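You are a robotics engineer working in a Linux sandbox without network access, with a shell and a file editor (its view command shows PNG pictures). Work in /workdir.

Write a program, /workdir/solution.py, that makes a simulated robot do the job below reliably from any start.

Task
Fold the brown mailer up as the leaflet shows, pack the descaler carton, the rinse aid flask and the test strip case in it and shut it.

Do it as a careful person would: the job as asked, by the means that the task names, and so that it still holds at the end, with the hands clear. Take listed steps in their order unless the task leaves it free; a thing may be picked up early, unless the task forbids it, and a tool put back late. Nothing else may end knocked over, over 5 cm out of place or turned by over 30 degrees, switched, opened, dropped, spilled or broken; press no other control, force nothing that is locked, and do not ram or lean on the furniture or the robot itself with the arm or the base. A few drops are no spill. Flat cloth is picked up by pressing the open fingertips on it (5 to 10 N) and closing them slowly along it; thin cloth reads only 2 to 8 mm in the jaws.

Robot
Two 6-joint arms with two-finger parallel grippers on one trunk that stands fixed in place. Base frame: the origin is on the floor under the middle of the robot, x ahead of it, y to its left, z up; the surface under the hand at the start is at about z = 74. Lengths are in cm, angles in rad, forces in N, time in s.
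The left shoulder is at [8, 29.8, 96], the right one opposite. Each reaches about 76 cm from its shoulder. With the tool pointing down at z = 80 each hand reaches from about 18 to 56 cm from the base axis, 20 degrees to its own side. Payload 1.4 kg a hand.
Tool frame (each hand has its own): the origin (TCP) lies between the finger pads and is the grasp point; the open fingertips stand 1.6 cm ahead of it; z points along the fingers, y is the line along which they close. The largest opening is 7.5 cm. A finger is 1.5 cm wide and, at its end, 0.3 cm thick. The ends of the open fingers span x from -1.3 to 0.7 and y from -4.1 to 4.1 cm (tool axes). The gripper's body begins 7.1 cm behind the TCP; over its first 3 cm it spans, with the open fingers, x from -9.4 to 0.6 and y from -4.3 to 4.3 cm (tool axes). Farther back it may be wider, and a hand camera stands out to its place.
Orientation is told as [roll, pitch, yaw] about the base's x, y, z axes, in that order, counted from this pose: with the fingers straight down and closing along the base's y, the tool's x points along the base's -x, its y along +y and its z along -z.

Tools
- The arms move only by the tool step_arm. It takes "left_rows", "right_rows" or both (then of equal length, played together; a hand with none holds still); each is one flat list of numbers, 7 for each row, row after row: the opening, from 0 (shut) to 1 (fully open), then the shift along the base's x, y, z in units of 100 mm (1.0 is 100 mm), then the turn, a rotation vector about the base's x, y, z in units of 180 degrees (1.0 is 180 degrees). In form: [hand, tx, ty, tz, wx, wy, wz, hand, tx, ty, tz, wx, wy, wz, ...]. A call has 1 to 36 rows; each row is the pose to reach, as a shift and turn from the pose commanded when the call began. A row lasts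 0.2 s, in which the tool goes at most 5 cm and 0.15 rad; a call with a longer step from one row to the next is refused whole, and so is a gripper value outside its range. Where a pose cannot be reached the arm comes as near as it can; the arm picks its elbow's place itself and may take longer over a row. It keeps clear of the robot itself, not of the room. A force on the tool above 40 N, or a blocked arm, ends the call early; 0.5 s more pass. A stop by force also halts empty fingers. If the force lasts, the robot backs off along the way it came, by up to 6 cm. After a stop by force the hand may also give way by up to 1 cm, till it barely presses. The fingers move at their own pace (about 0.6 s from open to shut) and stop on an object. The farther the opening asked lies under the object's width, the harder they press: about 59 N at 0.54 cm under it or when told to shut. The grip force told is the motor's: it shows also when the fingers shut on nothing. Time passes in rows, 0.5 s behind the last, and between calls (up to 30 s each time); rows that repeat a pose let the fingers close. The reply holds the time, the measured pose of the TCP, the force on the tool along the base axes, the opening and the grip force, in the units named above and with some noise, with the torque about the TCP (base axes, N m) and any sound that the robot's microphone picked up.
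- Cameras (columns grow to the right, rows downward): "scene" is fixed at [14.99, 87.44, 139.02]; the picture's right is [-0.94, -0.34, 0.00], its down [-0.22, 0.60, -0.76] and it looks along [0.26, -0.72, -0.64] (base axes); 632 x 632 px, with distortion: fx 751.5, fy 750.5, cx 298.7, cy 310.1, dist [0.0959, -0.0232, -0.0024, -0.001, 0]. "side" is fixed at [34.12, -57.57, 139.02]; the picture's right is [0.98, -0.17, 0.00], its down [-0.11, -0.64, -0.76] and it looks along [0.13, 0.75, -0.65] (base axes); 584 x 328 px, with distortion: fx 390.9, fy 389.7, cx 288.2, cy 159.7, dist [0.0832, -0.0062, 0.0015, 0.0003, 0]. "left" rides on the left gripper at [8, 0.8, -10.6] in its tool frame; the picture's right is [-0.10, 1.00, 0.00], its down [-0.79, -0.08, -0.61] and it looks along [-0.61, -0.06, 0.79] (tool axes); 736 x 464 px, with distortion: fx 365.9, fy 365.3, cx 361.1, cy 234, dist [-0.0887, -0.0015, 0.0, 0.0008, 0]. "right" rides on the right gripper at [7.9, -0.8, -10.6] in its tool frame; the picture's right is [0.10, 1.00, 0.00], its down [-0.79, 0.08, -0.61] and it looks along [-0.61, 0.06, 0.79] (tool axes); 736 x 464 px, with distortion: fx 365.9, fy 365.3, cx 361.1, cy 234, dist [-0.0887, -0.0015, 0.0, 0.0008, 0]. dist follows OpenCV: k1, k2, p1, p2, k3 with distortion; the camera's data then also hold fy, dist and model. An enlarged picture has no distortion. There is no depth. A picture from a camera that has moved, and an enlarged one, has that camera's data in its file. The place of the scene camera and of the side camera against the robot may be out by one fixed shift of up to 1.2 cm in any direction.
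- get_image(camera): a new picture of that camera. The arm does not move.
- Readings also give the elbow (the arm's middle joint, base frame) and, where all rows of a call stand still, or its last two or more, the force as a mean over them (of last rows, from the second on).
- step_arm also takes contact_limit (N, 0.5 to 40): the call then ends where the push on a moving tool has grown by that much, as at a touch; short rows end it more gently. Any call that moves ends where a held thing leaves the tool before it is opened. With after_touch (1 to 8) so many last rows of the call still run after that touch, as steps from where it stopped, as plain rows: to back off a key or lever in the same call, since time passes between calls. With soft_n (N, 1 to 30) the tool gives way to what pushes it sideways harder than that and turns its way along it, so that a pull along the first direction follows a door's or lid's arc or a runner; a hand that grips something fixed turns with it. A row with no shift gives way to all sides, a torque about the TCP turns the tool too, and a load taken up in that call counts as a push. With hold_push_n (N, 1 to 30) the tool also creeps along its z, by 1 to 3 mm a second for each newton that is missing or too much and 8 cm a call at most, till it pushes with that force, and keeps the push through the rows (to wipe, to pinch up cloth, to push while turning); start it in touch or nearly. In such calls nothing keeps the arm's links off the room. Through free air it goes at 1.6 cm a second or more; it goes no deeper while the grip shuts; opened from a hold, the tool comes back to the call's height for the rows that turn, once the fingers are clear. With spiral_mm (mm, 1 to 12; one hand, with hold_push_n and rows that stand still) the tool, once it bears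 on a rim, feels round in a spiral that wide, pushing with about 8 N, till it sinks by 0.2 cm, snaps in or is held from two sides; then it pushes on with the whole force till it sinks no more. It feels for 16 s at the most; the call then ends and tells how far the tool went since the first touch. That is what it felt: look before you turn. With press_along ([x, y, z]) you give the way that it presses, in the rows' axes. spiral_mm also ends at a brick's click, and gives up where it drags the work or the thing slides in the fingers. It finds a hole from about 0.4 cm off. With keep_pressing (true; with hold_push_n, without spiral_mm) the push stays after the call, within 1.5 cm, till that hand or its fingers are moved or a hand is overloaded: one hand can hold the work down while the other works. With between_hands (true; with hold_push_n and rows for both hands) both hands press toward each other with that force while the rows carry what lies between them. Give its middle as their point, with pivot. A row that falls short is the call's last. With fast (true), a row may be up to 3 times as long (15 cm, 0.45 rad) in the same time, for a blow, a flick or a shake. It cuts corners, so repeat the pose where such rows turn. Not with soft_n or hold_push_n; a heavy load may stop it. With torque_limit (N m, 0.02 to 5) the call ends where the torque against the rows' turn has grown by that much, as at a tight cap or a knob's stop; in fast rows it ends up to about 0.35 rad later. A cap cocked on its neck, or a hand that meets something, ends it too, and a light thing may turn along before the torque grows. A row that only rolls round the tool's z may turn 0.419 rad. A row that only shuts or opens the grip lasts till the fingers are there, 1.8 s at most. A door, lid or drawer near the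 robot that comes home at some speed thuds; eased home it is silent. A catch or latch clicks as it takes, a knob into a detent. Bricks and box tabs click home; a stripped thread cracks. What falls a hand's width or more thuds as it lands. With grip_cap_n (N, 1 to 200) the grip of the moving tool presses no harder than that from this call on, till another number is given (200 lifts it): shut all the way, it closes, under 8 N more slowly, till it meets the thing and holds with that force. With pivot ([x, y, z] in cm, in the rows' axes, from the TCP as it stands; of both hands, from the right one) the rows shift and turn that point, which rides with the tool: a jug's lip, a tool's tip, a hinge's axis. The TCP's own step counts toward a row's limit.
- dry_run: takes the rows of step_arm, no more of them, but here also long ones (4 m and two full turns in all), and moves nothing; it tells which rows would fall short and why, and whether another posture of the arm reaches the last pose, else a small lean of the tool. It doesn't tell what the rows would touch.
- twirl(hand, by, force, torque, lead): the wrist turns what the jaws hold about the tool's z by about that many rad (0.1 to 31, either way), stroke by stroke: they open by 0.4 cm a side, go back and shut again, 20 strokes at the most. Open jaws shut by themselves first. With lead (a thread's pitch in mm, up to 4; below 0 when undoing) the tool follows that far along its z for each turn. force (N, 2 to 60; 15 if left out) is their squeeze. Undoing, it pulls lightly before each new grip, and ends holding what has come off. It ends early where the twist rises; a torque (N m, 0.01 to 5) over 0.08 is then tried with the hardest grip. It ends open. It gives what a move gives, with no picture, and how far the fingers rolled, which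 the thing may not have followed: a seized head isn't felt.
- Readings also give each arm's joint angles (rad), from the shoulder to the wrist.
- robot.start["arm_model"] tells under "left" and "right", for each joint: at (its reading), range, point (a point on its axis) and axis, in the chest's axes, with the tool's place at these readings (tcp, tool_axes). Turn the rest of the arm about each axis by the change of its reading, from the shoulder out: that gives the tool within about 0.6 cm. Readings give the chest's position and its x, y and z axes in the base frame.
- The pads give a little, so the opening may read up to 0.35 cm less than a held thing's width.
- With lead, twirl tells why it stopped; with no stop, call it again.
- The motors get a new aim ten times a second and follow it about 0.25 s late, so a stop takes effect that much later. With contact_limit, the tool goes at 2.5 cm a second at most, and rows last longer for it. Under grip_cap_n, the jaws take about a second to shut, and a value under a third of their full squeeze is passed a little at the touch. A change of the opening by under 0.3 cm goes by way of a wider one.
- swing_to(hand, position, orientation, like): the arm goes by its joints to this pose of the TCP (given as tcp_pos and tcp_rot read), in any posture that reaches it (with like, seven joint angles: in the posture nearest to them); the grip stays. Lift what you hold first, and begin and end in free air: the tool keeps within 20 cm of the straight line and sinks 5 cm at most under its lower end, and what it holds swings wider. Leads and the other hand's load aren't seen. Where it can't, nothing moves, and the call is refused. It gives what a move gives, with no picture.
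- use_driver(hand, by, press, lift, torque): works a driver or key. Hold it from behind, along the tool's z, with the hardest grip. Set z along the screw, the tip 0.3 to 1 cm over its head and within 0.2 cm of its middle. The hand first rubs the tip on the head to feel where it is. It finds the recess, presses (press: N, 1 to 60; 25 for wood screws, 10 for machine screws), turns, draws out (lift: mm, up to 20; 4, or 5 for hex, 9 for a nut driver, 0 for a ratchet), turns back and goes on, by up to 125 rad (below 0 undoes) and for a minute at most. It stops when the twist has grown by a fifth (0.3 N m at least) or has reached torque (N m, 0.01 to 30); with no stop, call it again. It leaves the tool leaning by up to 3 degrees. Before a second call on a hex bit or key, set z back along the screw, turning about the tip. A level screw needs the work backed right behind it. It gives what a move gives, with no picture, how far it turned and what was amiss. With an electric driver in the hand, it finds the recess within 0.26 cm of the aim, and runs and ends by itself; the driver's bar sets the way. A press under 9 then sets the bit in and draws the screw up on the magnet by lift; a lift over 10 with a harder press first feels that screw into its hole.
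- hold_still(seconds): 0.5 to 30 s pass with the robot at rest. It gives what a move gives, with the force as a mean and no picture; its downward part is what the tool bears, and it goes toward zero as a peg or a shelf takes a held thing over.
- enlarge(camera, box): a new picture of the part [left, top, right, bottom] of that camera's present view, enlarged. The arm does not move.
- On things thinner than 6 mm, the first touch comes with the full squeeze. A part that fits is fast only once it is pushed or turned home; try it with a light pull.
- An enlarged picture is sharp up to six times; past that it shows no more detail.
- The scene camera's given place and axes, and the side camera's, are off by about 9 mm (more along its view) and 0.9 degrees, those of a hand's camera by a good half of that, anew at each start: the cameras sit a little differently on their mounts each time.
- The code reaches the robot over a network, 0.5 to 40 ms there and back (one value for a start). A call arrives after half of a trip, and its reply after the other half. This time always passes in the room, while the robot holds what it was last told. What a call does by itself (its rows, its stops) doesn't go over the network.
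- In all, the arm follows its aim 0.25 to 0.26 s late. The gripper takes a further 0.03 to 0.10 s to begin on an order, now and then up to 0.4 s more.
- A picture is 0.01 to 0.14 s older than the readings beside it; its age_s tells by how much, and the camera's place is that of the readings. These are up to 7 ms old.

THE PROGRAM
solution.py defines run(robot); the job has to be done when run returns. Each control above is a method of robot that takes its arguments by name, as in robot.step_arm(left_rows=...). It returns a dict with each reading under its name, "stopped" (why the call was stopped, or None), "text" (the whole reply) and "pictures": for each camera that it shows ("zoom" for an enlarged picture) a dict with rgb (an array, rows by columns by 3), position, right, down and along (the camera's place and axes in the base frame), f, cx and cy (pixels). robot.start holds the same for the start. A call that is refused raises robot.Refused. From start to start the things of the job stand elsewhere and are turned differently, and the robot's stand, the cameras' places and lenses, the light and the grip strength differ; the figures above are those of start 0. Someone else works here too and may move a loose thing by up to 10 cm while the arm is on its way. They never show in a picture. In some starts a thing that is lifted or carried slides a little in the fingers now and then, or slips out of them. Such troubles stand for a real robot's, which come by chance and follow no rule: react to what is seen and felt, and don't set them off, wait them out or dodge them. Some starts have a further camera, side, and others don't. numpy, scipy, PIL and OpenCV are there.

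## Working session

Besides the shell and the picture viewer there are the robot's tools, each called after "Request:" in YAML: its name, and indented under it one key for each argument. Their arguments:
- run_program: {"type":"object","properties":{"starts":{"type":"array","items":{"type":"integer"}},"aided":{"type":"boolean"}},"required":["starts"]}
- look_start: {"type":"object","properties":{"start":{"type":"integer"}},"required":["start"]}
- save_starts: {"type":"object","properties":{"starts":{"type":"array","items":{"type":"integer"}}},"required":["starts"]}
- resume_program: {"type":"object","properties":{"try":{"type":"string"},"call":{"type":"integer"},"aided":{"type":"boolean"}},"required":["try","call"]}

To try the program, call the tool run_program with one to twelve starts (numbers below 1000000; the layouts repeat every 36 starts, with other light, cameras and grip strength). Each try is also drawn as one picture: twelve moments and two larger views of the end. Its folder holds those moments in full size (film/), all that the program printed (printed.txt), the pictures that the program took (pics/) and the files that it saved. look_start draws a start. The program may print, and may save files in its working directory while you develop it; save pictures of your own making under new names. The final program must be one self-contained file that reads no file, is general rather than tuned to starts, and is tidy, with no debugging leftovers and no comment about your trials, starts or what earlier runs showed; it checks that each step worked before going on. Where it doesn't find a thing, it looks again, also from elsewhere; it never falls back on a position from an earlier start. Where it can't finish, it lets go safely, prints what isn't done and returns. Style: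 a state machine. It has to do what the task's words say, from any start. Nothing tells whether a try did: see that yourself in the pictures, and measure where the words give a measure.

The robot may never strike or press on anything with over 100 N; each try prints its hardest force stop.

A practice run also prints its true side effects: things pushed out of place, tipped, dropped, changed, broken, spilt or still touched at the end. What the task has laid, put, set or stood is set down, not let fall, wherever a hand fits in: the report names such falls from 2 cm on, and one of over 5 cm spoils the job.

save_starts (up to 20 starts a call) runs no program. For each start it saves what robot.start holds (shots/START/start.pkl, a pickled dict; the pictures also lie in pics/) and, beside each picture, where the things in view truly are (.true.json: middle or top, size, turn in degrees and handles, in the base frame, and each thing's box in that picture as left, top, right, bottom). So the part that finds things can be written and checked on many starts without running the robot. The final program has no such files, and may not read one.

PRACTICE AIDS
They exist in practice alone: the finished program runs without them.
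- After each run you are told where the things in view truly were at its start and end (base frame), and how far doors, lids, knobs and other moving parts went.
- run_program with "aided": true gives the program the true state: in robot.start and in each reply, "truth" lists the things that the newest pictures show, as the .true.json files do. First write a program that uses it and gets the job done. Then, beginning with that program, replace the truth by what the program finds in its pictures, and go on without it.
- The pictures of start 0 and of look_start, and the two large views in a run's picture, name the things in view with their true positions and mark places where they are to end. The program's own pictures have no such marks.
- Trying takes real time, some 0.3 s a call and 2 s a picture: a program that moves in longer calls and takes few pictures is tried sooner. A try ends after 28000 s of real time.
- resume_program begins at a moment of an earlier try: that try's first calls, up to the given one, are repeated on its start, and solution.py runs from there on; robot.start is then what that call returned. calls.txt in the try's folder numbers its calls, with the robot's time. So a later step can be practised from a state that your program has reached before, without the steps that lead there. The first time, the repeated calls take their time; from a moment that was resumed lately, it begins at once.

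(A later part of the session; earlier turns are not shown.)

```bash
cd /workdir && ls && wc -l src/* && ls runs | tail -5
```

```text
data
dev
pics
runs
shots
sim
solution.py
src
start0
view
   296 src/a_geo.py
   145 src/b_kin.py
   433 src/c_eye.py
   111 src/d_cal.py
   182 src/e_arm.py
   335 src/f_moves.py
   270 src/g_plan.py
   171 src/h_crew.py
   472 src/i_job.py
  2415 total
067_start7
068_start7
069_start7
070_start7
071_start7
```

```bash
cd /workdir && cat src/a_geo.py && cat dev/hooks.py && cat dev/lg
```

```text
"""Folds the flat mailer, packs the three items and shuts the lid.

The program is a state machine (class Job).  Each state looks at the mailer with
a hand camera, does one fold, looks again and names the state that comes next.

Lengths are in cm, forces in N, torques in N m.  Joint angles are in rad, all
other angles in degrees.  The mailer's own frame has its origin on the table under
the middle of the base panel, x toward the right wall and y toward the lid.
"""
import re
from collections import Counter, namedtuple
from itertools import product, takewhile

import cv2
import numpy as np
from scipy.optimize import least_squares
from scipy.spatial.distance import cdist
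from scipy.spatial.transform import Rotation

# ------------------------------------------------------------------ geometry

DEG = np.pi / 180
TABLE = 74.0
X, Y, Z = np.eye(3)
DOWN = np.diag([-1.0, 1.0, -1.0])


class Setback(Exception):
    """A step did not go as planned; the state machine looks again and carries on."""


def vec(*values):
    return np.array(values, float)


def norm(v):
    return float(np.linalg.norm(v))


def sin(angle):
    return np.sin(angle * DEG)


def cos(angle):
    return np.cos(angle * DEG)


def wrap(angle):
    return (angle + 180) % 360 - 180


def cross(a, b):
    return vec(a[1] * b[2] - a[2] * b[1], a[2] * b[0] - a[0] * b[2], a[0] * b[1] - a[1] * b[0])


def turn(axis, angle=1.0):
    """The matrix of a turn by angle * |axis| degrees about the axis."""
    return cv2.Rodrigues(np.asarray(axis, float) * (angle * DEG))[0]


def turn_of(matrix):
    """A matrix's turn as a vector in degrees."""
    return Rotation.from_matrix(matrix).as_rotvec() / DEG


def way(outward, angle):
    """The direction that rises by the angle from a level one."""
    return outward * cos(angle) + Z * sin(angle)


def aim(fingers, tail):
    """Tool axes with z along `fingers` and the gripper's long side (-x) toward `tail`."""
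    z = fingers / norm(fingers)
    x = z * (tail @ z) - tail
    x = x / norm(x)
    return np.array([x, cross(z, x), z]).T


class Pose:
    """A hand's place, its axes, its opening, and the force and torque it is to exert."""

    def __init__(self, place, axes, width=0.0, force=(0, 0, 0), torque=(0, 0, 0)):
        self.place = np.asarray(place, float)
        self.axes = axes
        self.width = width
        self.force = np.asarray(force, float)
        self.torque = np.asarray(torque, float)

    def opened(self, width):
        return Pose(self.place, self.axes, width, self.force, self.torque)

    def loaded(self, force=(0, 0, 0), at=None, torque=(0, 0, 0)):
        lever = np.zeros(3) if at is None else (at - self.place) / 100
        return Pose(self.place, self.axes, self.width, force, cross(lever, force) + torque)

    def shifted(self, by):
        return Pose(self.place + by, self.axes, self.width)

    def raised(self, by):
        return self.shifted(by * Z)

    def drawn(self, by):
        return self.shifted(-by * self.axes[:, 2])

    def turned(self, matrix, about=0.0, shift=0.0):
        place = about + matrix @ (self.place - about) + shift
        return Pose(place, matrix @ self.axes, self.width, matrix @ self.force, matrix @ self.torque)

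    def toward(self, other, part):
        def mix(a, b):
            return a + (b - a) * part
        axes = turn(turn_of(other.axes @ self.axes.T), part) @ self.axes
        return Pose(mix(self.place, other.place), axes, mix(self.width, other.width),
                    mix(self.force, other.force), mix(self.torque, other.torque))


def tips_at(point, fingers, tail, width=0.0, force=(0, 0, 0), jaw=None, lean=0.0):
    """The pose that puts the fingertips at a point.

    With `jaw`, the tip of the finger on that side goes there.  `lean` lifts the
    gripper's long side, so that the tips rest on their other corner.
    """
    axes = aim(fingers, tail) @ turn(Y, -lean)
    side = 0.0 if jaw is None else np.sign(axes[:, 1] @ jaw) * width / 2
    tip = vec(0.6 * min(1.0, max(-1.0, lean / 8)), side, 1.6)
    return Pose(point - axes @ tip, axes, width).loaded(force, at=point)


class Frame:
    """A place on the table and a turn about the vertical."""

    def __init__(self, x, y, yaw):
        self.origin = vec(x, y, TABLE)
        self.yaw = wrap(yaw)
        self.axes = turn(Z, yaw)

    def points(self, local):
        return self.origin + np.asarray(local, float) @ self.axes.T

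    def local(self, points):
        return (points - self.origin) @ self.axes

    def pose(self, local):
        return local.turned(self.axes, shift=self.origin)

    def poses(self, path):
        return [self.pose(local) for local in path]

    def local_pose(self, pose):
        return pose.turned(self.axes.T, self.origin, -self.origin)

    def toward(self, other, part):
        x, y, _ = self.origin + (other.origin - self.origin) * part
        return Frame(x, y, self.yaw + wrap(other.yaw - self.yaw) * part)

    def near(self, other, distance, angle):
        return norm(other.origin - self.origin) < distance and abs(wrap(other.yaw - self.yaw)) < angle


# -------------------------------------------------------------------- mailer

HANDS = ('left', 'right')
OTHER = {'left': 'right', 'right': 'left'}
SIGN = {'left': -1, 'right': 1}
CARD = 0.3
WALL = 6.91
HALF_DEPTH = 5.39
LID_DEPTH = 10.46


def flipped(outline, sx=1, sy=1):
    points = [(sx * x, sy * y) for x, y in outline]
    return points if sx * sy > 0 else points[::-1]


def symmetric(outline):
    return outline + flipped(outline, -1)


def blank_panels():
    """Each panel's parent, a point on its crease, the crease's axis and its flat outline."""
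    ear = [(9.49, 5.68), (14.2, 5.68), (14.62, 6.08), (14.62, 10.5), (12.1, 11.95), (9.49, 12.18)]
    wing = [(8.72, 12.57), (9.9, 12.7), (11.0, 13.1), (12.9, 14.6), (14.7, 16.85), (14.72, 19.9), (8.72, 22.05)]
    outer = [(9.82, -5.5), (16.73, -5.5), (16.73, 5.5), (9.82, 5.5)]
    top = [(16.73, -5.13), (17.41, -5.13), (17.41, 5.13), (16.73, 5.13)]
    inner = [(17.41, -5.13), (24.3, -4.82), (24.3, 4.82), (17.41, 5.13)]
    panels = {
        'base': (None, 0 * X, X, symmetric([(9.82, -5.39), (9.82, 5.39)])),
        'front': ('base', -5.39 * Y, -X, symmetric([(9.49, -12.3), (9.49, -5.39)])),
        'back': ('base', 5.39 * Y, X, symmetric([(9.49, 5.39), (9.49, 12.3)])),
        'lid': ('back', 12.3 * Y, X, symmetric([(8.72, 12.3), (8.72, 22.76)])),
        'tuck': ('lid', 22.76 * Y, X, symmetric([(8.35, 22.76), (8.35, 26.6), (7.6, 28.3), (5.9, 29.0)])),
    }
    for side, k in SIGN.items():
        panels[side + ' front ear'] = ('front', k * 9.49 * X, -k * Y, flipped(ear, k, -1))
        panels[side + ' back ear'] = ('back', k * 9.49 * X, -k * Y, flipped(ear, k))
        panels[side + ' wing'] = ('lid', k * 8.72 * X, -k * Y, flipped(wing, k))
        panels[side + ' outer'] = ('base', k * 9.82 * X, -k * Y, flipped(outer, k))
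        panels[side + ' top'] = (side + ' outer', k * 16.73 * X, -k * Y, flipped(top, k))
        panels[side + ' inner'] = (side + ' top', k * 17.41 * X, -k * Y, flipped(inner, k))
    return panels


PANELS = blank_panels()
NAMES = list(PANELS)
INDEX = {name: i for i, name in enumerate(NAMES)}
PARENT = [INDEX.get(panel[0], -1) for panel in PANELS.values()]
OUTLINES = [np.array(panel[3]) for panel in PANELS.values()]


def panel_borders():
    """For each panel, rows (a, b, c) such that a x + b y + c is the distance outside a border."""
    borders = np.tile(vec(0, 0, -99), (len(NAMES), 8, 1))
    for i, outline in enumerate(OUTLINES):
        along = np.roll(outline, -1, axis=0) - outline
        outward = along[:, ::-1] * (1, -1) / np.linalg.norm(along, axis=1)[:, None]
        borders[i, :len(outline)] = np.c_[outward, -(outward * outline).sum(1)]
    return borders


def panel_lineage():
    """Entry [i, j] is true where panel i turns with the crease of panel j."""
    lineage = np.eye(len(NAMES), dtype=bool)
    for i in range(1, len(NAMES)):
        lineage[i] |= lineage[PARENT[i]]
    return lineage


BORDERS = panel_borders()
LINEAGE = panel_lineage()


class Mailer:
    """The mailer's place and the angle of each crease, with its panels in the base frame."""

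    def __init__(self, frame, angles=None):
        self.frame = frame
        self.angles = np.zeros(len(NAMES)) if angles is None else np.array(angles, float)
        self.axes = np.empty((len(NAMES), 3, 3))
        self.origins = np.empty((len(NAMES), 3))
        self.axes[0], self.origins[0] = frame.axes, frame.origin + CARD / 2 * Z
        for i in range(1, len(NAMES)):
            _, pivot, axis, _ = PANELS[NAMES[i]]
            fold = turn(axis, self.angles[i])
            self.axes[i] = self.axes[PARENT[i]] @ fold
            self.origins[i] = self.origins[PARENT[i]] + self.axes[PARENT[i]] @ (pivot - fold @ pivot)

    def __getitem__(self, name):
        return self.angles[INDEX[name]]

    @property
    def lid(self):
        """The lid's angle to the table: 0 where it lies open and 180 where it is shut."""
        return self['back'] + self['lid']

    def folded(self, changes):
        angles = self.angles.copy()
        for name, angle in changes.items():
            angles[INDEX[name]] = angle
        return Mailer(self.frame, angles)

    def moved(self, frame):
        return Mailer(frame, self.angles)

    def corners(self, i):
        return self.origins[i] + OUTLINES[i] @ self.axes[i, :, :2].T

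    def outline(self, names=NAMES):
        return [self.corners(INDEX[name]) for name in names]

    def in_panels(self, points):
        """The points in each panel's own axes: panels by points by 3."""
        return (points[None] - self.origins[:, None]) @ self.axes

    def distances(self, points):
        """The distance of each point from each panel."""
        local = self.in_panels(points)
        return np.hypot(np.maximum(outside_borders(local), 0), local[..., 2]) - CARD / 2

    def room(self, body, skip=()):
        """The clearance of balls (x, y, z, radius) from the panels that stand up from the table."""
        standing = [i for i, name in enumerate(NAMES) if name not in skip and self.corners(i)[:, 2].max() > TABLE + 2]
        return (self.distances(body[:, :3])[standing] - body[:, 3]).min(initial=9.0) if standing else 9.0

    def hides(self, eye, points):
        """Whether a panel lies between the eye and each point."""
        start, end = self.in_panels(eye[None]), self.in_panels(points)
        through = (start[..., 2] * end[..., 2] < 0) & (np.abs(end[..., 2]) > CARD * 0.6)
        part = start[..., 2] / np.where(through, start[..., 2] - end[..., 2], 1.0)
        return (through & (outside_borders(start + (end - start) * part[..., None]) < 0.1)).any(0)


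def outside_borders(local):
    return (local[..., :2] @ BORDERS[..., :2].transpose(0, 2, 1) + BORDERS[:, None, :, 2]).max(-1)




# ================================================================ dev harness
import base64, io, pickle, sys, zlib, traceback, time
np.set_printoptions(precision=2, suppress=True, linewidth=200)
OLD = {n: 'brown mailer ' + {'front': 'front wall', 'back': 'back wall', 'tuck': 'tuck flap'}.get(n, n).replace(' wing', ' lid wing').replace(
    'outer', 'outer wall').replace(' top', ' wall top').replace('inner', 'inner wall') for n in NAMES[1:]}
SHORT = {n: ''.join(w[0] for w in n.split()) if ' ' in n else {'front': 'F', 'back': 'B', 'lid': 'L', 'tuck': 'K'}[n] for n in NAMES[1:]}
OPT = dict(override=False, extra=True, stop=None, until=None)


class Tap:
    def __init__(s, robot):
        s._r, s.n, s.start, s.Refused, s.truth, s.fresh, s.t = robot, 0, robot.start, robot.Refused, {}, set(), 0
        s.pics = 0
        s.take(robot.start)

    def take(s, r):
        s.t = r.get('t', s.t)
        s.fresh = set()
        for thing in r.get('truth') or ():
            s.truth[thing['name']] = dict(thing, at=s.n); s.fresh.add(thing['name'])
        return r

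    def __getattr__(s, k):
        f = getattr(s._r, k)
        def call(**kw):
            s.n += 1
            s.pics += k in ('get_image', 'enlarge')
            return s.take(f(**kw))
        return call


class Freezer(pickle.Pickler):
    def persistent_id(self, o):
        return o.__name__ if isinstance(o, type) and globals().get(o.__name__) is o and o.__name__ in ('Pose', 'Frame', 'Mailer', 'Arm', 'Calibration', 'Table') else None


class Thawer(pickle.Unpickler):
    def persistent_load(self, name):
        return globals()[name]


def freeze(o):
    b = io.BytesIO(); Freezer(b).dump(o); return zlib.compress(b.getvalue())


def thaw(b):
    return Thawer(io.BytesIO(zlib.decompress(b))).load()


def shape_text(angles, only=None):
    return ' '.join('%s%.0f' % (SHORT[n], a) for n, a in angles.items() if abs(a) > 2.4 and (only is None or n in only))


def mailer_text(m):
    return '(%.1f %.1f %.0f) ' % (*m.frame.origin[:2], m.frame.yaw) + shape_text({n: m[n] for n in NAMES[1:]})


class Halt(Exception):
    pass


class Dev(Job):
    def __init__(self, robot):
        super().__init__(Tap(robot))
        self.shift_xy, self.shown = np.zeros(3), {}
        self.file = open(OPT.get('log', 'log.txt'), 'w')

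    def log(self, *a, loud=False):
        print('%4d t%4.0f' % (self.robot.n, self.robot.t), *a, file=self.file, flush=True)
        if loud:
            print('%d t%.0f' % (self.robot.n, self.robot.t), *a)

    def true_mailer(self):
        T = self.robot.truth
        if 'brown mailer' not in T:
            return None
        m = T['brown mailer']
        return Mailer(Frame(*(vec(*m['centre'][:2]) + self.shift_xy[:2]), m['yaw']), [0] + [T.get(OLD[n], {}).get('now', 0) for n in NAMES[1:]])

    def changes(self):
        T, out = self.robot.truth, []
        for n in NAMES[1:]:
            if OLD[n] in self.robot.fresh and abs(T[OLD[n]]['now'] - self.shown.get(n, 0)) > 1.5:
                self.shown[n] = T[OLD[n]]['now']; out.append('%s%.0f' % (SHORT[n], self.shown[n]))
        for n in ('brown mailer', *ITEMS):
            if n in self.robot.fresh:
                now = vec(*T[n]['centre'], T[n]['yaw'] / 7, T[n].get('tilt', 0) / 7)
                if norm(now - self.shown.get(n, 0)) > 0.25:
                    self.shown[n] = now; out.append('%s%s y%.0f t%.0f' % (n.split()[-1], T[n]['centre'], T[n]['yaw'], T[n].get('tilt', 0)))
        return ' '.join(out)

    def caller(self):
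        names = [(f.name, f.lineno) for f in traceback.extract_stack()[:-2]]
        names = [x for x in names[[x[0] for x in names].index('step') + 2:] if x[0] not in ('play', 'do', 'look')] if any(x[0] == 'step' for x in names) else names[-2:]
        return '>'.join(x[0] for x in names[-2:]) + (':%d' % (names[0][1] % 1000) if names else '')

    def hand_text(self, h):
        a = self.mailer.frame.axes.T if self.mailer else np.eye(3)
        return '%s e%s F%s w%.2f' % (h[0], np.round(a @ self.error(h), 1), np.round(a @ self.reading[h + '_force']), self.width(h))

    def call(self, control, **arguments):
        super().call(control, **arguments)
        for l in self.reading['text'].split('\n'):
            if any(w in l for w in ('stopped', 'heard', 'out of reach', 'sound')):
                self.log('   **', l.replace('; the commanded pose is now the measured one', ''))

    def play(self, paths, **manner):
        if OPT.get('calls') and self.robot.n > OPT['calls']:
            raise Halt('calls')
        try:
            super().play(paths, **manner)
        finally:
            self.log('  ', self.caller(), *[self.hand_text(h) for h in paths], '|', self.changes())

    def do(self, hand, path, **manner):
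        if OPT.get('fine') and len(path) > 2 and any(f.name in OPT['fine'] for f in traceback.extract_stack()):
            hold = manner.pop('hold', 0)
            for i, pose in enumerate(path):
                super().do(hand, [pose], **manner, hold=hold * (i == len(path) - 1))
        else:
            super().do(hand, path, **manner)

    def settle(self, hand, *a):
        super().settle(hand, *a); self.log('   settle', self.hand_text(hand), '|', self.changes())

    def wait(self, seconds):
        super().wait(seconds); self.log('   wait', seconds, '|', self.changes())

    def view(self, camera):
        view = super().view(camera); view.call, view.camera = self.robot.pics - 1, camera
        return view

    def record(self, kind, **data):
        data.update(kind=kind, calibration=self.calibration, truth=self.robot.truth, shift=self.shift_xy, n=self.robot.n, where=self.caller(),
                    reading={k: v for k, v in self.reading.items() if k not in ('pictures', 'truth')})
        open('%s_%04d.pkl' % (kind, self.robot.n), 'wb').write(freeze(data))

    def look(self, cameras, reach=1.0, doubted=()):
        guess, shapes, first = self.mailer, self.shapes, self.robot.pics
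        extra = [c for c in ('scene', *HANDS) if c not in cameras] if OPT['extra'] and self.robot.truth else []
        for c in extra:
            self.robot.get_image(camera=c)
        t0 = time.process_time()
        failed = not super().look(cameras, reach, doubted)
        self.record('look', cameras=list(cameras), calls=dict(zip([*extra, *cameras], range(first, first + 9))), guess=guess, shapes=shapes, reach=reach, result=self.mailer, first=first)
        true = self.true_mailer()
        self.log('  look', self.caller(), 'FAILED' if failed else '', mailer_text(self.mailer), 'cpu %.1f' % (time.process_time() - t0))
        if true is not None:
            off = {n: self.mailer[n] - true[n] for n in NAMES[1:]}
            d = true.frame.local(self.mailer.frame.origin)
            bad = failed or not true.frame.near(self.mailer.frame, 1.2, 4) or max(abs(v) for n, v in off.items() if not n.endswith(('top', 'inner'))) > 9 or any(
                abs(off[h + ' top'] + off[h + ' inner']) > (5 if true[h + ' inner'] < 20 else 15) for h in HANDS)
            self.log('       off (%.2f %.2f %.1f)' % (d[0], d[1], wrap(self.mailer.frame.yaw - true.frame.yaw)), shape_text(off), 'BAD' * bad, 'OVERRIDE' * (bad and OPT['override']), '|', self.changes())
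            if bad and OPT['override']:
                near = true.frame.near(self.mailer.frame, 1.2, 4) and not failed
                self.mailer, self.shapes, failed = true.moved(self.mailer.frame) if near else true, [], False
        return not failed

    def note_items(self, views, names=ITEMS):
        before = dict(self.items)
        super().note_items(views, names)
        for k, f in self.items.items():
            if f is not before.get(k):
                self.log('  item', k, '%.1f %.1f %.0f' % (*f.origin[:2], f.yaw), 'true', self.robot.truth.get(k, {}).get('centre'))

    def survey(self):
        super().survey()
        true = self.true_mailer()
        c = self.calibration
        self.log('  offsets', *[c.offsets[h] / DEG for h in HANDS], 'mounts', *[c.mounts[h] for h in HANDS])
        self.log('  mailer', mailer_text(self.mailer), 'items', {k[:4]: '%.1f %.1f %.0f' % (*f.origin[:2], f.yaw) for k, f in self.items.items()}, 'flat', self.table.flat_place.origin)
        if true is not None:
            self.shift_xy = self.shift_xy + self.mailer.frame.origin - true.frame.origin
            self.log('  shift', self.shift_xy, 'yaw %.1f' % wrap(self.mailer.frame.yaw - true.frame.yaw), 'true items', {k[:4]: (self.robot.truth[k]['centre'], self.robot.truth[k]['yaw']) for k in ITEMS if k in self.robot.truth})

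    def checkpoint(self, name, state):
        data = {k: v for k, v in self.__dict__.items() if k not in ('robot', 'file', 'reading', 'views')}
        open('cp_%04d_%s.pkl' % (self.robot.n, name.replace(' ', '_')), 'wb').write(freeze(dict(data=data, state=state, n=self.robot.n, t=self.robot.t, truth=self.robot.truth)))

    def step(self, state):
        if state[0] not in ('inspect', 'recover'):
            if state[0] == OPT['stop'] or OPT['until'] and self.robot.t > OPT['until']:
                self.checkpoint(' '.join(state), state)
                raise Halt(state)
            self.story.append('%s@%.0f' % (state[0][:5] + ''.join('.' + ''.join(w[0] for w in s.split()) for s in state[1:]), self.robot.t))
        self.checkpoint(' '.join(state), state)
        self.log('STATE', *state)
        after = super().step(state)
        if after == ('recover',):
            self.log('SETBACK'); self.story.append('!')
        return after


def run(robot):
    job, state = Dev(robot), ('survey',)
    job.story = []
    if STATE:
        saved = thaw(base64.b64decode(STATE))
        job.__dict__.update({k: v for k, v in saved['data'].items() if k != 'needed_room'})
        job.flat_room = saved['data'].get('needed_room', job.flat_room)
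        job.robot.n, state, job.story = saved['n'], OPT.get('state', saved['state']), []
        job.robot.truth = {**saved['truth'], **job.robot.truth}
        job.visits[state] -= 1
        if 'left_joint angles' not in job.reading:
            job.wait(0.5)
    try:
        job.work(state)
    except Halt as e:
        print('halted', e)
    except Exception:
        traceback.print_exc(file=sys.stdout); traceback.print_exc(file=job.file)
    print(*job.story, 'end t%.0f' % job.robot.t)
    job.log('END', *job.story)
#!/bin/bash
# lg RUN [from] [to] [more-grep-v]
awk -v a=${2:-0} -v b=${3:-99999} '$1>=a && $1<=b' /workdir/runs/$1*/log.txt | grep -v "settle\|>reach\|>park${4:+\|$4}" | sed 's/  */ /g; s/\. / /g; s/\.\]/]/g; s/\[ /[/g; s/-0 /0 /g; s/ | $//; s/^ //' | cut -c1-170
```

```bash
cd /workdir && cat src/i_job.py
```

```text
# ------------------------------------------------------------- state machine

SEARCH = (((30, 30, 98), (42, 38)), ((36, 26, 100), (60, 26)), ((24, 36, 102), (30, 42)), ((34, 14, 100), (52, 8)),
          ((24, 18, 102), (28, 18)))
STANDING = {'front': 72, 'right wing': 86, 'left wing': 86, 'back': 62}
VISITS = {'inspect': 150, 'recover': 25, 'carry': 12, 'pry': 7}
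ITEM_GRIP = 25
PINCH = 15
SIDE_SHAPES = list(product((0, 18, 36, 52, 66), (0, 12, 28, 48, 68, 90, 112, 135)))
LID_SHAPES = ([(lid, tuck) for lid in (4, 16) for tuck in (0, 20, 40, 62)] + [(lid, 66) for lid in range(28, 130, 10)]
              + [(120, 35), (150, 106), (160, 102), (170, 94), (181, 86)])


def lone(name, angles):
    return [{name: angle} for angle in angles]


def side_shape(side, outer, bend):
    top = max(0, bend - 30) * 0.55
    return {side + ' outer': outer, side + ' top': top, side + ' inner': bend - top}


class Job(Crew):
    """The states.  Each is a method that returns the next state, or nothing to have the work inspected."""

    def __init__(self, robot):
        super().__init__(robot)
        self.table = self.flat_room = None
        self.items, self.shifted, self.packed, self.locked = {}, set(), [], set()
        self.visits, self.upset = Counter(), False

    def work(self, state=('survey',)):
        while state != ('done',):
            self.visits[state] += 1
            if self.visits[state] > VISITS.get(state[0], 5):
                return self.give_up(state)
            state = self.step(state)
        print('The mailer is packed and shut.')

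    def step(self, state):
        try:
            return getattr(self, state[0])(*state[1:]) or ('inspect',)
        except Setback as setback:
            print(f'{" ".join(state)}: {setback}')
            return 'recover',

    def recover(self):
        """Gets both hands off the work."""
        self.upset = True
        if self.laden:
            self.set_down(self.laden)
        for hand in reversed(list(self.releases)):
            self.back_off(hand)
        return ('survey',) if self.table is None else None

    def give_up(self, state):
        try:
            self.recover()
            if self.mailer:
                self.park_both()
        except Setback as setback:
            print(setback)
        left = [name for name in ITEMS if name not in self.packed]
        print(f'Not done: the step "{" ".join(state)}" keeps failing.', f'Not packed: {", ".join(left)}.' * bool(left),
              'The mailer is not shut.')

    def inspect(self):
        """Looks at the work with both hands and names the next state."""
        self.park_both()
        doubted = self.loose_creases() if self.upset else ()
        if not self.look(HANDS, 1.5, doubted):
            for hand in HANDS:
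                self.park(hand, LOOKOUTS[1 + self.visits['recover',] % 3:])
            if not self.look(HANDS, 3, doubted):
                raise Setback('the mailer is not seen clearly')
        self.upset = False
        self.note_items(self.views, [name for name in ITEMS if name not in self.packed])
        return self.next_state()

    def loose_creases(self):
        """The creases that a mishap may have bent."""
        parts = [side + part for side in HANDS if side not in self.locked for part in (' outer', ' inner', ' front ear', ' back ear')]
        return ['front', 'back'] * (not self.locked) + parts + ['left wing', 'right wing'] * (self.mailer.lid < 45)

    def next_state(self):
        mailer = self.mailer
        if len(self.packed) == len(ITEMS):
            return self.shutting()
        for name in ITEMS:
            if name not in self.items and name not in self.packed:
                return 'find', name
        for name, frame in self.items.items():
            if len(self.locked) < 2 and name not in self.shifted and in_the_way(name, frame, self.needed_room()):
                return 'shift', name
        if mailer['back'] < 10:
            if not mailer.frame.near(self.table.flat_place, 2.5, 7):
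                return self.raising(first_flap(mailer)) or ('carry',)
            return self.raising('right wing') or self.raising('left wing') or ('crank',)
        if mailer['back'] < STANDING['back'] and max(mailer['left back ear'], mailer['right back ear']) < 45:
            return 'crank',
        if not mailer.frame.near(BUILDING_PLACE, 2.2, 6):
            return 'carry',
        if not self.locked and self.raising('front'):
            return self.raising('front')
        for side in ('right', 'left'):
            if mailer[side + ' outer'] < 20 and min(mailer[side + ' front ear'], mailer[side + ' back ear']) < 70:
                return 'twist_ears', side
        for side in ('right', 'left'):
            if side not in self.locked:
                return ('pry', side + ' inner') if mailer[side + ' top'] + mailer[side + ' inner'] < LIFTED else ('roll', side)
        return 'pack', next(name for name in ITEMS if name not in self.packed)

    def needed_room(self):
        return self.flat_room if self.mailer['back'] < 10 else room_while_building(self.mailer)

    def shutting(self):
        """The state that takes the lid further toward shut."""
        mailer = self.mailer
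        if mailer.lid > 175:
            return 'done',
        if mailer.lid > 135:
            return 'press_lid',
        if mailer.lid > 45:
            return 'tuck_in',
        if not mailer.frame.near(SHUTTING_PLACE, 3, 8):
            return 'carry',
        return ('crease_tuck',) if mailer['tuck'] < 54 else ('tuck_in',)

    def raising(self, flap):
        """The state that takes a flap further toward standing, if it does not stand."""
        if self.mailer[flap] < STANDING[flap]:
            return ('pry' if self.mailer[flap] < LIFTED else 'fold'), flap
        return None

    def survey(self):
        """Finds the blank and the items, and measures the errors of the arms and their cameras against the blank."""
        for hand in HANDS:
            self.restart(hand, self.width(hand))
        views = [self.view(camera) for camera in ('scene', *HANDS)]
        for hand, view in zip(HANDS, views[1:]):
            self.calibration.fingers[hand] = fit_fingers(hand, [view])
            self.calibration.mounts[hand] = self.calibration.fingers[hand][0]
        fit = Fit(views, Mailer(find_blank(views)[0]), (2, 2, 4), np.zeros(len(NAMES)), (1, 1, 1, 2, 2, 3))
        fit.refine((16, 12, 9, 6, 4))
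        self.mailer = fit.mailer()
        self.calibration.sightings, views = [], views[:1]
        for hand in HANDS:
            self.park(OTHER[hand], LOOKOUTS[2:])
            views += self.sight_blank(hand)
        self.mailer = Mailer(self.calibration.solve(self.mailer.frame))
        for hand in HANDS:
            self.relax(hand)
        for view in views[1:]:
            view.place, view.axes = self.calibration.camera(view.hand, view.joints)
        self.park_both()
        self.note_items(views[1:])
        for name in ITEMS:
            views += [] if name in self.items else self.search(name)
        self.table = Table(views, self.mailer.outline() + [item_corners(name, frame) for name, frame in self.items.items()])
        self.flat_room = self.table.room_while_flat(self.mailer, first_flap(self.mailer))

    def sight_blank(self, hand):
        """Takes pictures of the blank from several sides for the calibration."""
        views = []
        for pose in plan_sightings(hand, self.mailer.frame.points((0, 5, 0))):
            if self.route(hand, pose):
                self.reach(hand, pose)
                view = self.view(hand)
                fit = Fit([view], self.mailer, np.zeros(3), np.zeros(len(NAMES)), (2, 2, 1, 3, 3, 5))
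                fit.align(Fit.CAMERAS + np.array([0, 1, 2, 5]), (2, 2, 1, 4))
                fit.refine()
                if fit.share() > 0.7:
                    self.calibration.add(hand, view.joints, fit)
                    views.append(view)
        if len(views) < 4:
            raise Setback(f'the {hand} hand has seen too little of the blank')
        return views

    def note_items(self, views, names=ITEMS):
        """Notes the items that the views show well, if they are new or have been moved."""
        for name in names:
            frame, quality = max((find_item(view, name) for view in views), key=lambda sighting: sighting[1])
            if quality > 0.55 and (name not in self.items or norm(frame.origin - self.items[name].origin) > 2):
                self.items[name] = frame
                self.shifted.discard(name)

    def find(self, name):
        """Finds an item again that was moved or has slipped; it may have fallen into the box."""
        if self.locked:
            middle = self.mailer.frame.origin
            self.reach('right', gazing(middle + vec(-5, -4, 23), middle))
            if shows_inside(self.view('right'), name, self.mailer.frame):
                return self.packed.append(name)
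        self.search(name)

    def search(self, name):
        """Looks over the table till an item is seen; returns the views that it took."""
        views = []
        for hand, ((x, y, z), (far, aside)) in product(HANDS if name.endswith('flask') else HANDS[::-1], SEARCH):
            k = -SIGN[hand]
            pose = gazing(vec(x, k * y, z), vec(far, k * aside, TABLE))
            if ease(hand, [pose])[0] > 0 and self.route(hand, pose):
                self.reach(hand, pose)
                views.append(self.view(hand))
                self.note_items(views[-1:], [each for each in ITEMS if each not in self.items and each not in self.packed])
            if name in self.items:
                return views
        raise Setback(f'the {name} is nowhere to be seen')

    def pry(self, flap):
        """Bends a flat flap so far that its edge stays off the table."""
        _, hand, move, _ = plan_prying(self.mailer, flap)
        self.begin(hand, move)
        self.expect({flap: 10}, *lone(flap, (0, 5, 15, 22)))
        self.do(hand, move['press'], step=0.4, hold=1)
        self.arm[hand].cap = 13
        self.do(hand, move['close'], hold=4)
        self.do(hand, move['lift'], step=2, hold=8)
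        self.let_go(hand, move['leave'])

    def fold(self, flap):
        """Folds the front wall or a wing well past square, so that it stays standing."""
        (_, hand, move, swept), holder = plan_wedging(self.mailer, flap)
        self.hold(holder.hand, holder.move)
        self.begin(hand, move)
        ears = {side + ' front ear': -7 for side in HANDS}
        self.expect({flap: 84, **ears} if flap == 'front' else {flap: 102}, *lone(flap, range(0, 112, 8)))
        self.do(hand, move['meet'], step=0.5, hold=1)
        self.do(hand, move['fold'], step=1)
        if flap == 'front':
            self.trim(hand, 0.7)
            self.do(hand, move['fold'][-1:], hold=1)
        self.wait(10 if flap == 'front' else 6)
        self.let_go(hand, move['back'] + move['leave'])
        self.let_go(holder.hand)

    def carry(self):
        """Takes the mailer by a standing flap to the place where the next steps are done."""
        goal = BUILDING_PLACE if self.mailer['back'] > 10 else self.table.flat_place
        goal = SHUTTING_PLACE if len(self.packed) == len(ITEMS) else goal
        (_, hand, move, _), frames = plan_carrying(self.mailer, carrying_frames(self.mailer, goal, self.table.far))
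        self.go_over(hand, move, self.mailer.frame)
        self.park(OTHER[hand], avoid=ease(hand, [frame.pose(move['shut'][0]) for frame in frames])[1])
        self.begin(hand, move)
        self.shut_on(hand, move['shut'])
        grip = move['shut'][0]
        self.play({hand: [frame.pose(grip.raised(0.4)) for frame in [self.mailer.frame] + frames[1:]] + [frames[-1].pose(grip)]},
                  swing=7.4, hold=1)
        self.mailer = self.mailer.moved(frames[-1])
        self.settle(hand)
        self.let_go(hand, move['leave'])

    def crank(self):
        """Folds the back wall."""
        (_, hand, move, _), holder = plan_cranking(self.mailer)
        self.hold(holder.hand, holder.move)
        self.begin(hand, move)
        self.shut_on(hand, move['shut'])
        self.expect({'back': 77, 'lid': -84, 'left back ear': -12, 'right back ear': -12},
                    *({'back': angle, 'lid': -angle * 1.1} for angle in range(0, 90, 10)))
        self.do(hand, move['fold'], step=1)
        self.wait(10)
        self.do(hand, move['back'], step=1)
        self.let_go(hand, move['leave'])
        self.let_go(holder.hand)

    def twist_ears(self, side):
        """Turns the two ears of one side in."""
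        k = SIGN[side]
        self.hold(OTHER[side], holding((-k * 20.5, 0), -k * X, -10))
        for j, wall in ((1, 'back'), (-1, 'front')):
            ear = f'{side} {wall} ear'
            if self.mailer[ear] < 70:
                move = ear_twisting(k, j, self.mailer[wall], self.mailer[ear])
                self.begin(side, move)
                self.shut_on(side, move['shut'])
                self.expect({ear: 90}, *lone(ear, range(0, 110, 12)))
                self.do(side, move['fold'], swing=7.4)
                self.wait(6.5 + 1.5 * j)
                self.do(side, move['back'], swing=7.4)
                self.let_go(side, move['leave'])
        self.let_go(OTHER[side])

    def roll(self, side):
        """Rolls a side wall over the ears and presses its tabs into the slots."""
        k, other, clicks = SIGN[side], OTHER[side], self.clicks
        if other in self.locked:
            self.hold(other, wall_gripping(-k, 0, 4, SIDE_LEAN, 12))
        else:
            self.hold(other, propping(-k, self.mailer['back'], self.mailer[other + ' back ear']))
            self.expect({'back': PROPPED})
        move = side_rolling(k, self.mailer[side + ' outer'], self.mailer[side + ' top'] + self.mailer[side + ' inner'])
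        self.begin(side, move)
        self.expect(side_shape(side, 90, 180), *(side_shape(side, *shape) for shape in SIDE_SHAPES))
        self.do(side, move['meet'], step=0.5, hold=1)
        self.do(side, move['sweep'] + move['bend'], step=1)
        if self.error(side)[2] < -1.3:
            raise Setback(f'the {side} inner wall does not go down')
        self.do(side, move['press'], step=1)
        self.wait(6)
        self.do(side, move['upright'])
        self.lock(side, move['leave'])
        if self.clicks > clicks:
            self.locked.add(side)
        self.let_go(other)

    def lock(self, side, leave):
        """Squeezes a rolled wall and draws it down; if its tabs do not click, presses on its top."""
        clicks, lock, seat = self.clicks, side_locking(SIGN[side], 14), side_seating(SIGN[side])
        self.do(side, lock['shut'], hold=2)
        if not 0.6 < self.width(side) < 1.7:
            raise Setback(f'the {side} wall is not in the jaws')
        self.arm[side].cap = 12
        self.do(side, lock['loosen'], hold=2)
        self.do(side, lock['slide'], step=0.3)
        self.do(side, lock['open'], step=1.5)
        self.arm[side].cap = FULL_GRIP
        self.do(side, leave, step=1.5)
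        if self.clicks == clicks and self.look([side]) and self.mailer[side + ' outer'] > 80:
            self.do(side, seat['over'] + seat['down'], hold=2, free=True)
            self.settle(side)
            self.do(side, seat['press'], step=0.4, hold=2)
            self.do(side, seat['leave'], hold=1)
        self.releases.pop(side)

    def over_item(self, name, hand, move):
        """Takes the hand down to an item, with a look from above and one from close by; returns the item's frame."""
        planned = self.items.pop(name)
        self.go_over(hand, move, planned)
        frame = follow_item(self.view(hand), name, planned)
        if frame is None:
            raise Setback(f'the {name} is not under the hand')
        for path in (move['near'], move['down']):
            self.items[name] = frame
            if not frame.near(planned, 3, 15):
                self.shifted.discard(name)
                raise Setback(f'the {name} lies elsewhere now')
            self.releases[hand] = frame.poses(move['over'])
            self.play({hand: frame.poses([move['near'][0]] + path)}, step=2, hold=1, free=True)
            if path is move['near']:
                frame = follow_item(self.view(hand), name, frame) or frame
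        self.settle(hand)
        return frame

    def pick(self, name, hand, move):
        grip = self.over_item(name, hand, move).pose(move['shut'][0])
        self.arm[hand].cap = ITEM_GRIP
        self.play({hand: [grip]}, hold=6)
        self.laden = hand
        del self.items[name]
        self.check_load(name, hand)
        self.play({hand: [grip.raised(3.2)]}, step=1.2)
        self.check_load(name, hand)

    def check_load(self, name, hand):
        if abs(self.width(hand) - ITEMS[name][0][1]) > 0.9:
            raise Setback(f'the {name} is not in the jaws')

    def set_down(self, hand):
        """Lowers what the jaws hold till it bears on something, and lets go."""
        while self.width(hand) > 1 and self.error(hand)[2] > -0.35 and self.goal(hand).place[2] > TABLE + 1.3:
            self.play({hand: [self.goal(hand).raised(-0.5)]})
        pose = self.goal(hand).opened(min(FULL_WIDTH, self.width(hand) + 0.9))
        self.arm[hand].cap, self.laden = FULL_GRIP, None
        self.releases.pop(hand, None)
        self.play({hand: [pose] * 4 + [pose.raised(max(7, TABLE + 11.5 - pose.place[2]))]}, step=1.5)

    def shift(self, name):
        """Puts an item where it is out of the way and can be packed from."""
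        frame, room = self.items[name], self.needed_room()
        others = [item_rim(other, place) for other, place in self.items.items() if other != name]
        grips = plan_picking(name, frame, self.mailer)
        if not grips:
            return 'drag', name
        plan = plan_shifting(name, frame, grips, self.table, room, others)
        if plan:
            (_, hand, move, _), spot = plan
            self.pick(name, hand, move)
            grip = spot.pose(move['shut'][0])
            self.reach(hand, grip.raised(3.2))
            self.check_load(name, hand)
            self.play({hand: [grip.raised(0.3)]}, step=1, hold=1, free=True)
            self.items[name] = spot
            self.set_down(hand)
        self.shifted.add(name)

    def drag(self, name):
        """Pulls an item nearer that lies too far off to be gripped."""
        _, hand, move, _ = plan_dragging(name, self.items[name], self.mailer)
        frame = self.over_item(name, hand, move)
        del self.items[name]
        self.play({hand: frame.poses(move['pull'])}, step=1.2)
        self.releases[hand] = frame.poses(move['leave'])
        self.let_go(hand)

    def pack(self, name):
        """Lays an item in the box, on those that are there already."""
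        floor = CARD + sum(ITEMS[each][0][2] for each in self.packed)
        plans = plan_packing(name, self.items[name], self.mailer, floor)
        if not plans:
            return 'shift', name
        (_, hand, move, _), (_, _, laying, _) = plans[0]
        self.pick(name, hand, move)
        self.go_over(hand, {'over': laying['beside'] + laying['over']}, self.mailer.frame)
        self.check_load(name, hand)
        self.do(hand, laying['over'], step=2, hold=1, free=True)
        self.settle(hand)
        self.check_load(name, hand)
        self.do(hand, laying['down'], step=1, hold=1, free=True)
        self.set_down(hand)
        if shows_inside(self.view(hand), name, self.mailer.frame):
            self.packed.append(name)

    def expect_lid(self, lid, tuck):
        wall = self.mailer['back']
        self.expect({'lid': lid - wall, 'tuck': tuck}, *({'lid': lid - wall, 'tuck': tuck} for lid, tuck in LID_SHAPES))

    def crease_tuck(self):
        """Bends the tuck flap, so that a fingertip can get behind it."""
        _, move = plan_lid(self.mailer, tuck_creasing, 'bend the tuck flap')
        self.hold('right', wall_gripping(1, -2.3, 4.9, 42, 7))
        self.begin('left', move)
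        self.shut_on('left', move['shut'])
        self.expect_lid(16, 64)
        self.do('left', move['fold'], step=1.2, swing=7.4)
        self.wait(8)
        self.do('left', move['back'], step=1.2, swing=7.4)
        self.let_go('left', move['leave'])
        self.let_go('right')

    def tuck_in(self):
        """Pinches the tuck flap against the wings, swings the lid till the flap is inside the front wall and presses it shut."""
        lean, move = plan_lid(self.mailer, corner_pinching, 'shut the lid')
        if self.mailer.lid < 45:
            self.hold('right', wall_gripping(1, -2.3, 4.9, 42, 7))
        self.begin('left', move)
        self.expect_lid(45, 66)
        self.arm['left'].cap = PINCH
        self.follow('left', move['fold'])
        self.do('left', move['shut'], hold=5)
        self.check_pinch()
        if 'right' in self.releases:
            self.let_go('right')
        self.park('right')
        self.expect_lid(100, 68)
        self.follow('left', move['swing'])
        self.check_pinch()
        move = lid_pressing(self.mailer['back'], TUCKED_IN, self.width('left'), lean)
        self.do('left', move['lift'], step=0.5, swing=4)
        self.press_home(move)

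    def check_pinch(self):
        """The jaws stay well apart only while they hold the tuck flap against the wings."""
        if self.width('left') < 2:
            raise Setback('the lid has slipped out of the pinch')

    def press_lid(self):
        """Presses home a lid whose tuck flap is in already."""
        _, move = plan_lid(self.mailer, lambda wall, lid, _, lean: lid_pressing(wall, lid, 3, lean), 'press the lid')
        self.begin('left', move)
        self.press_home(move)

    def press_home(self, move):
        self.expect_lid(181, 86)
        self.do('left', move['press'], step=0.5)
        self.wait(10)
        self.let_go('left', move['leave'])


def run(robot):
    Job(robot).work()
```

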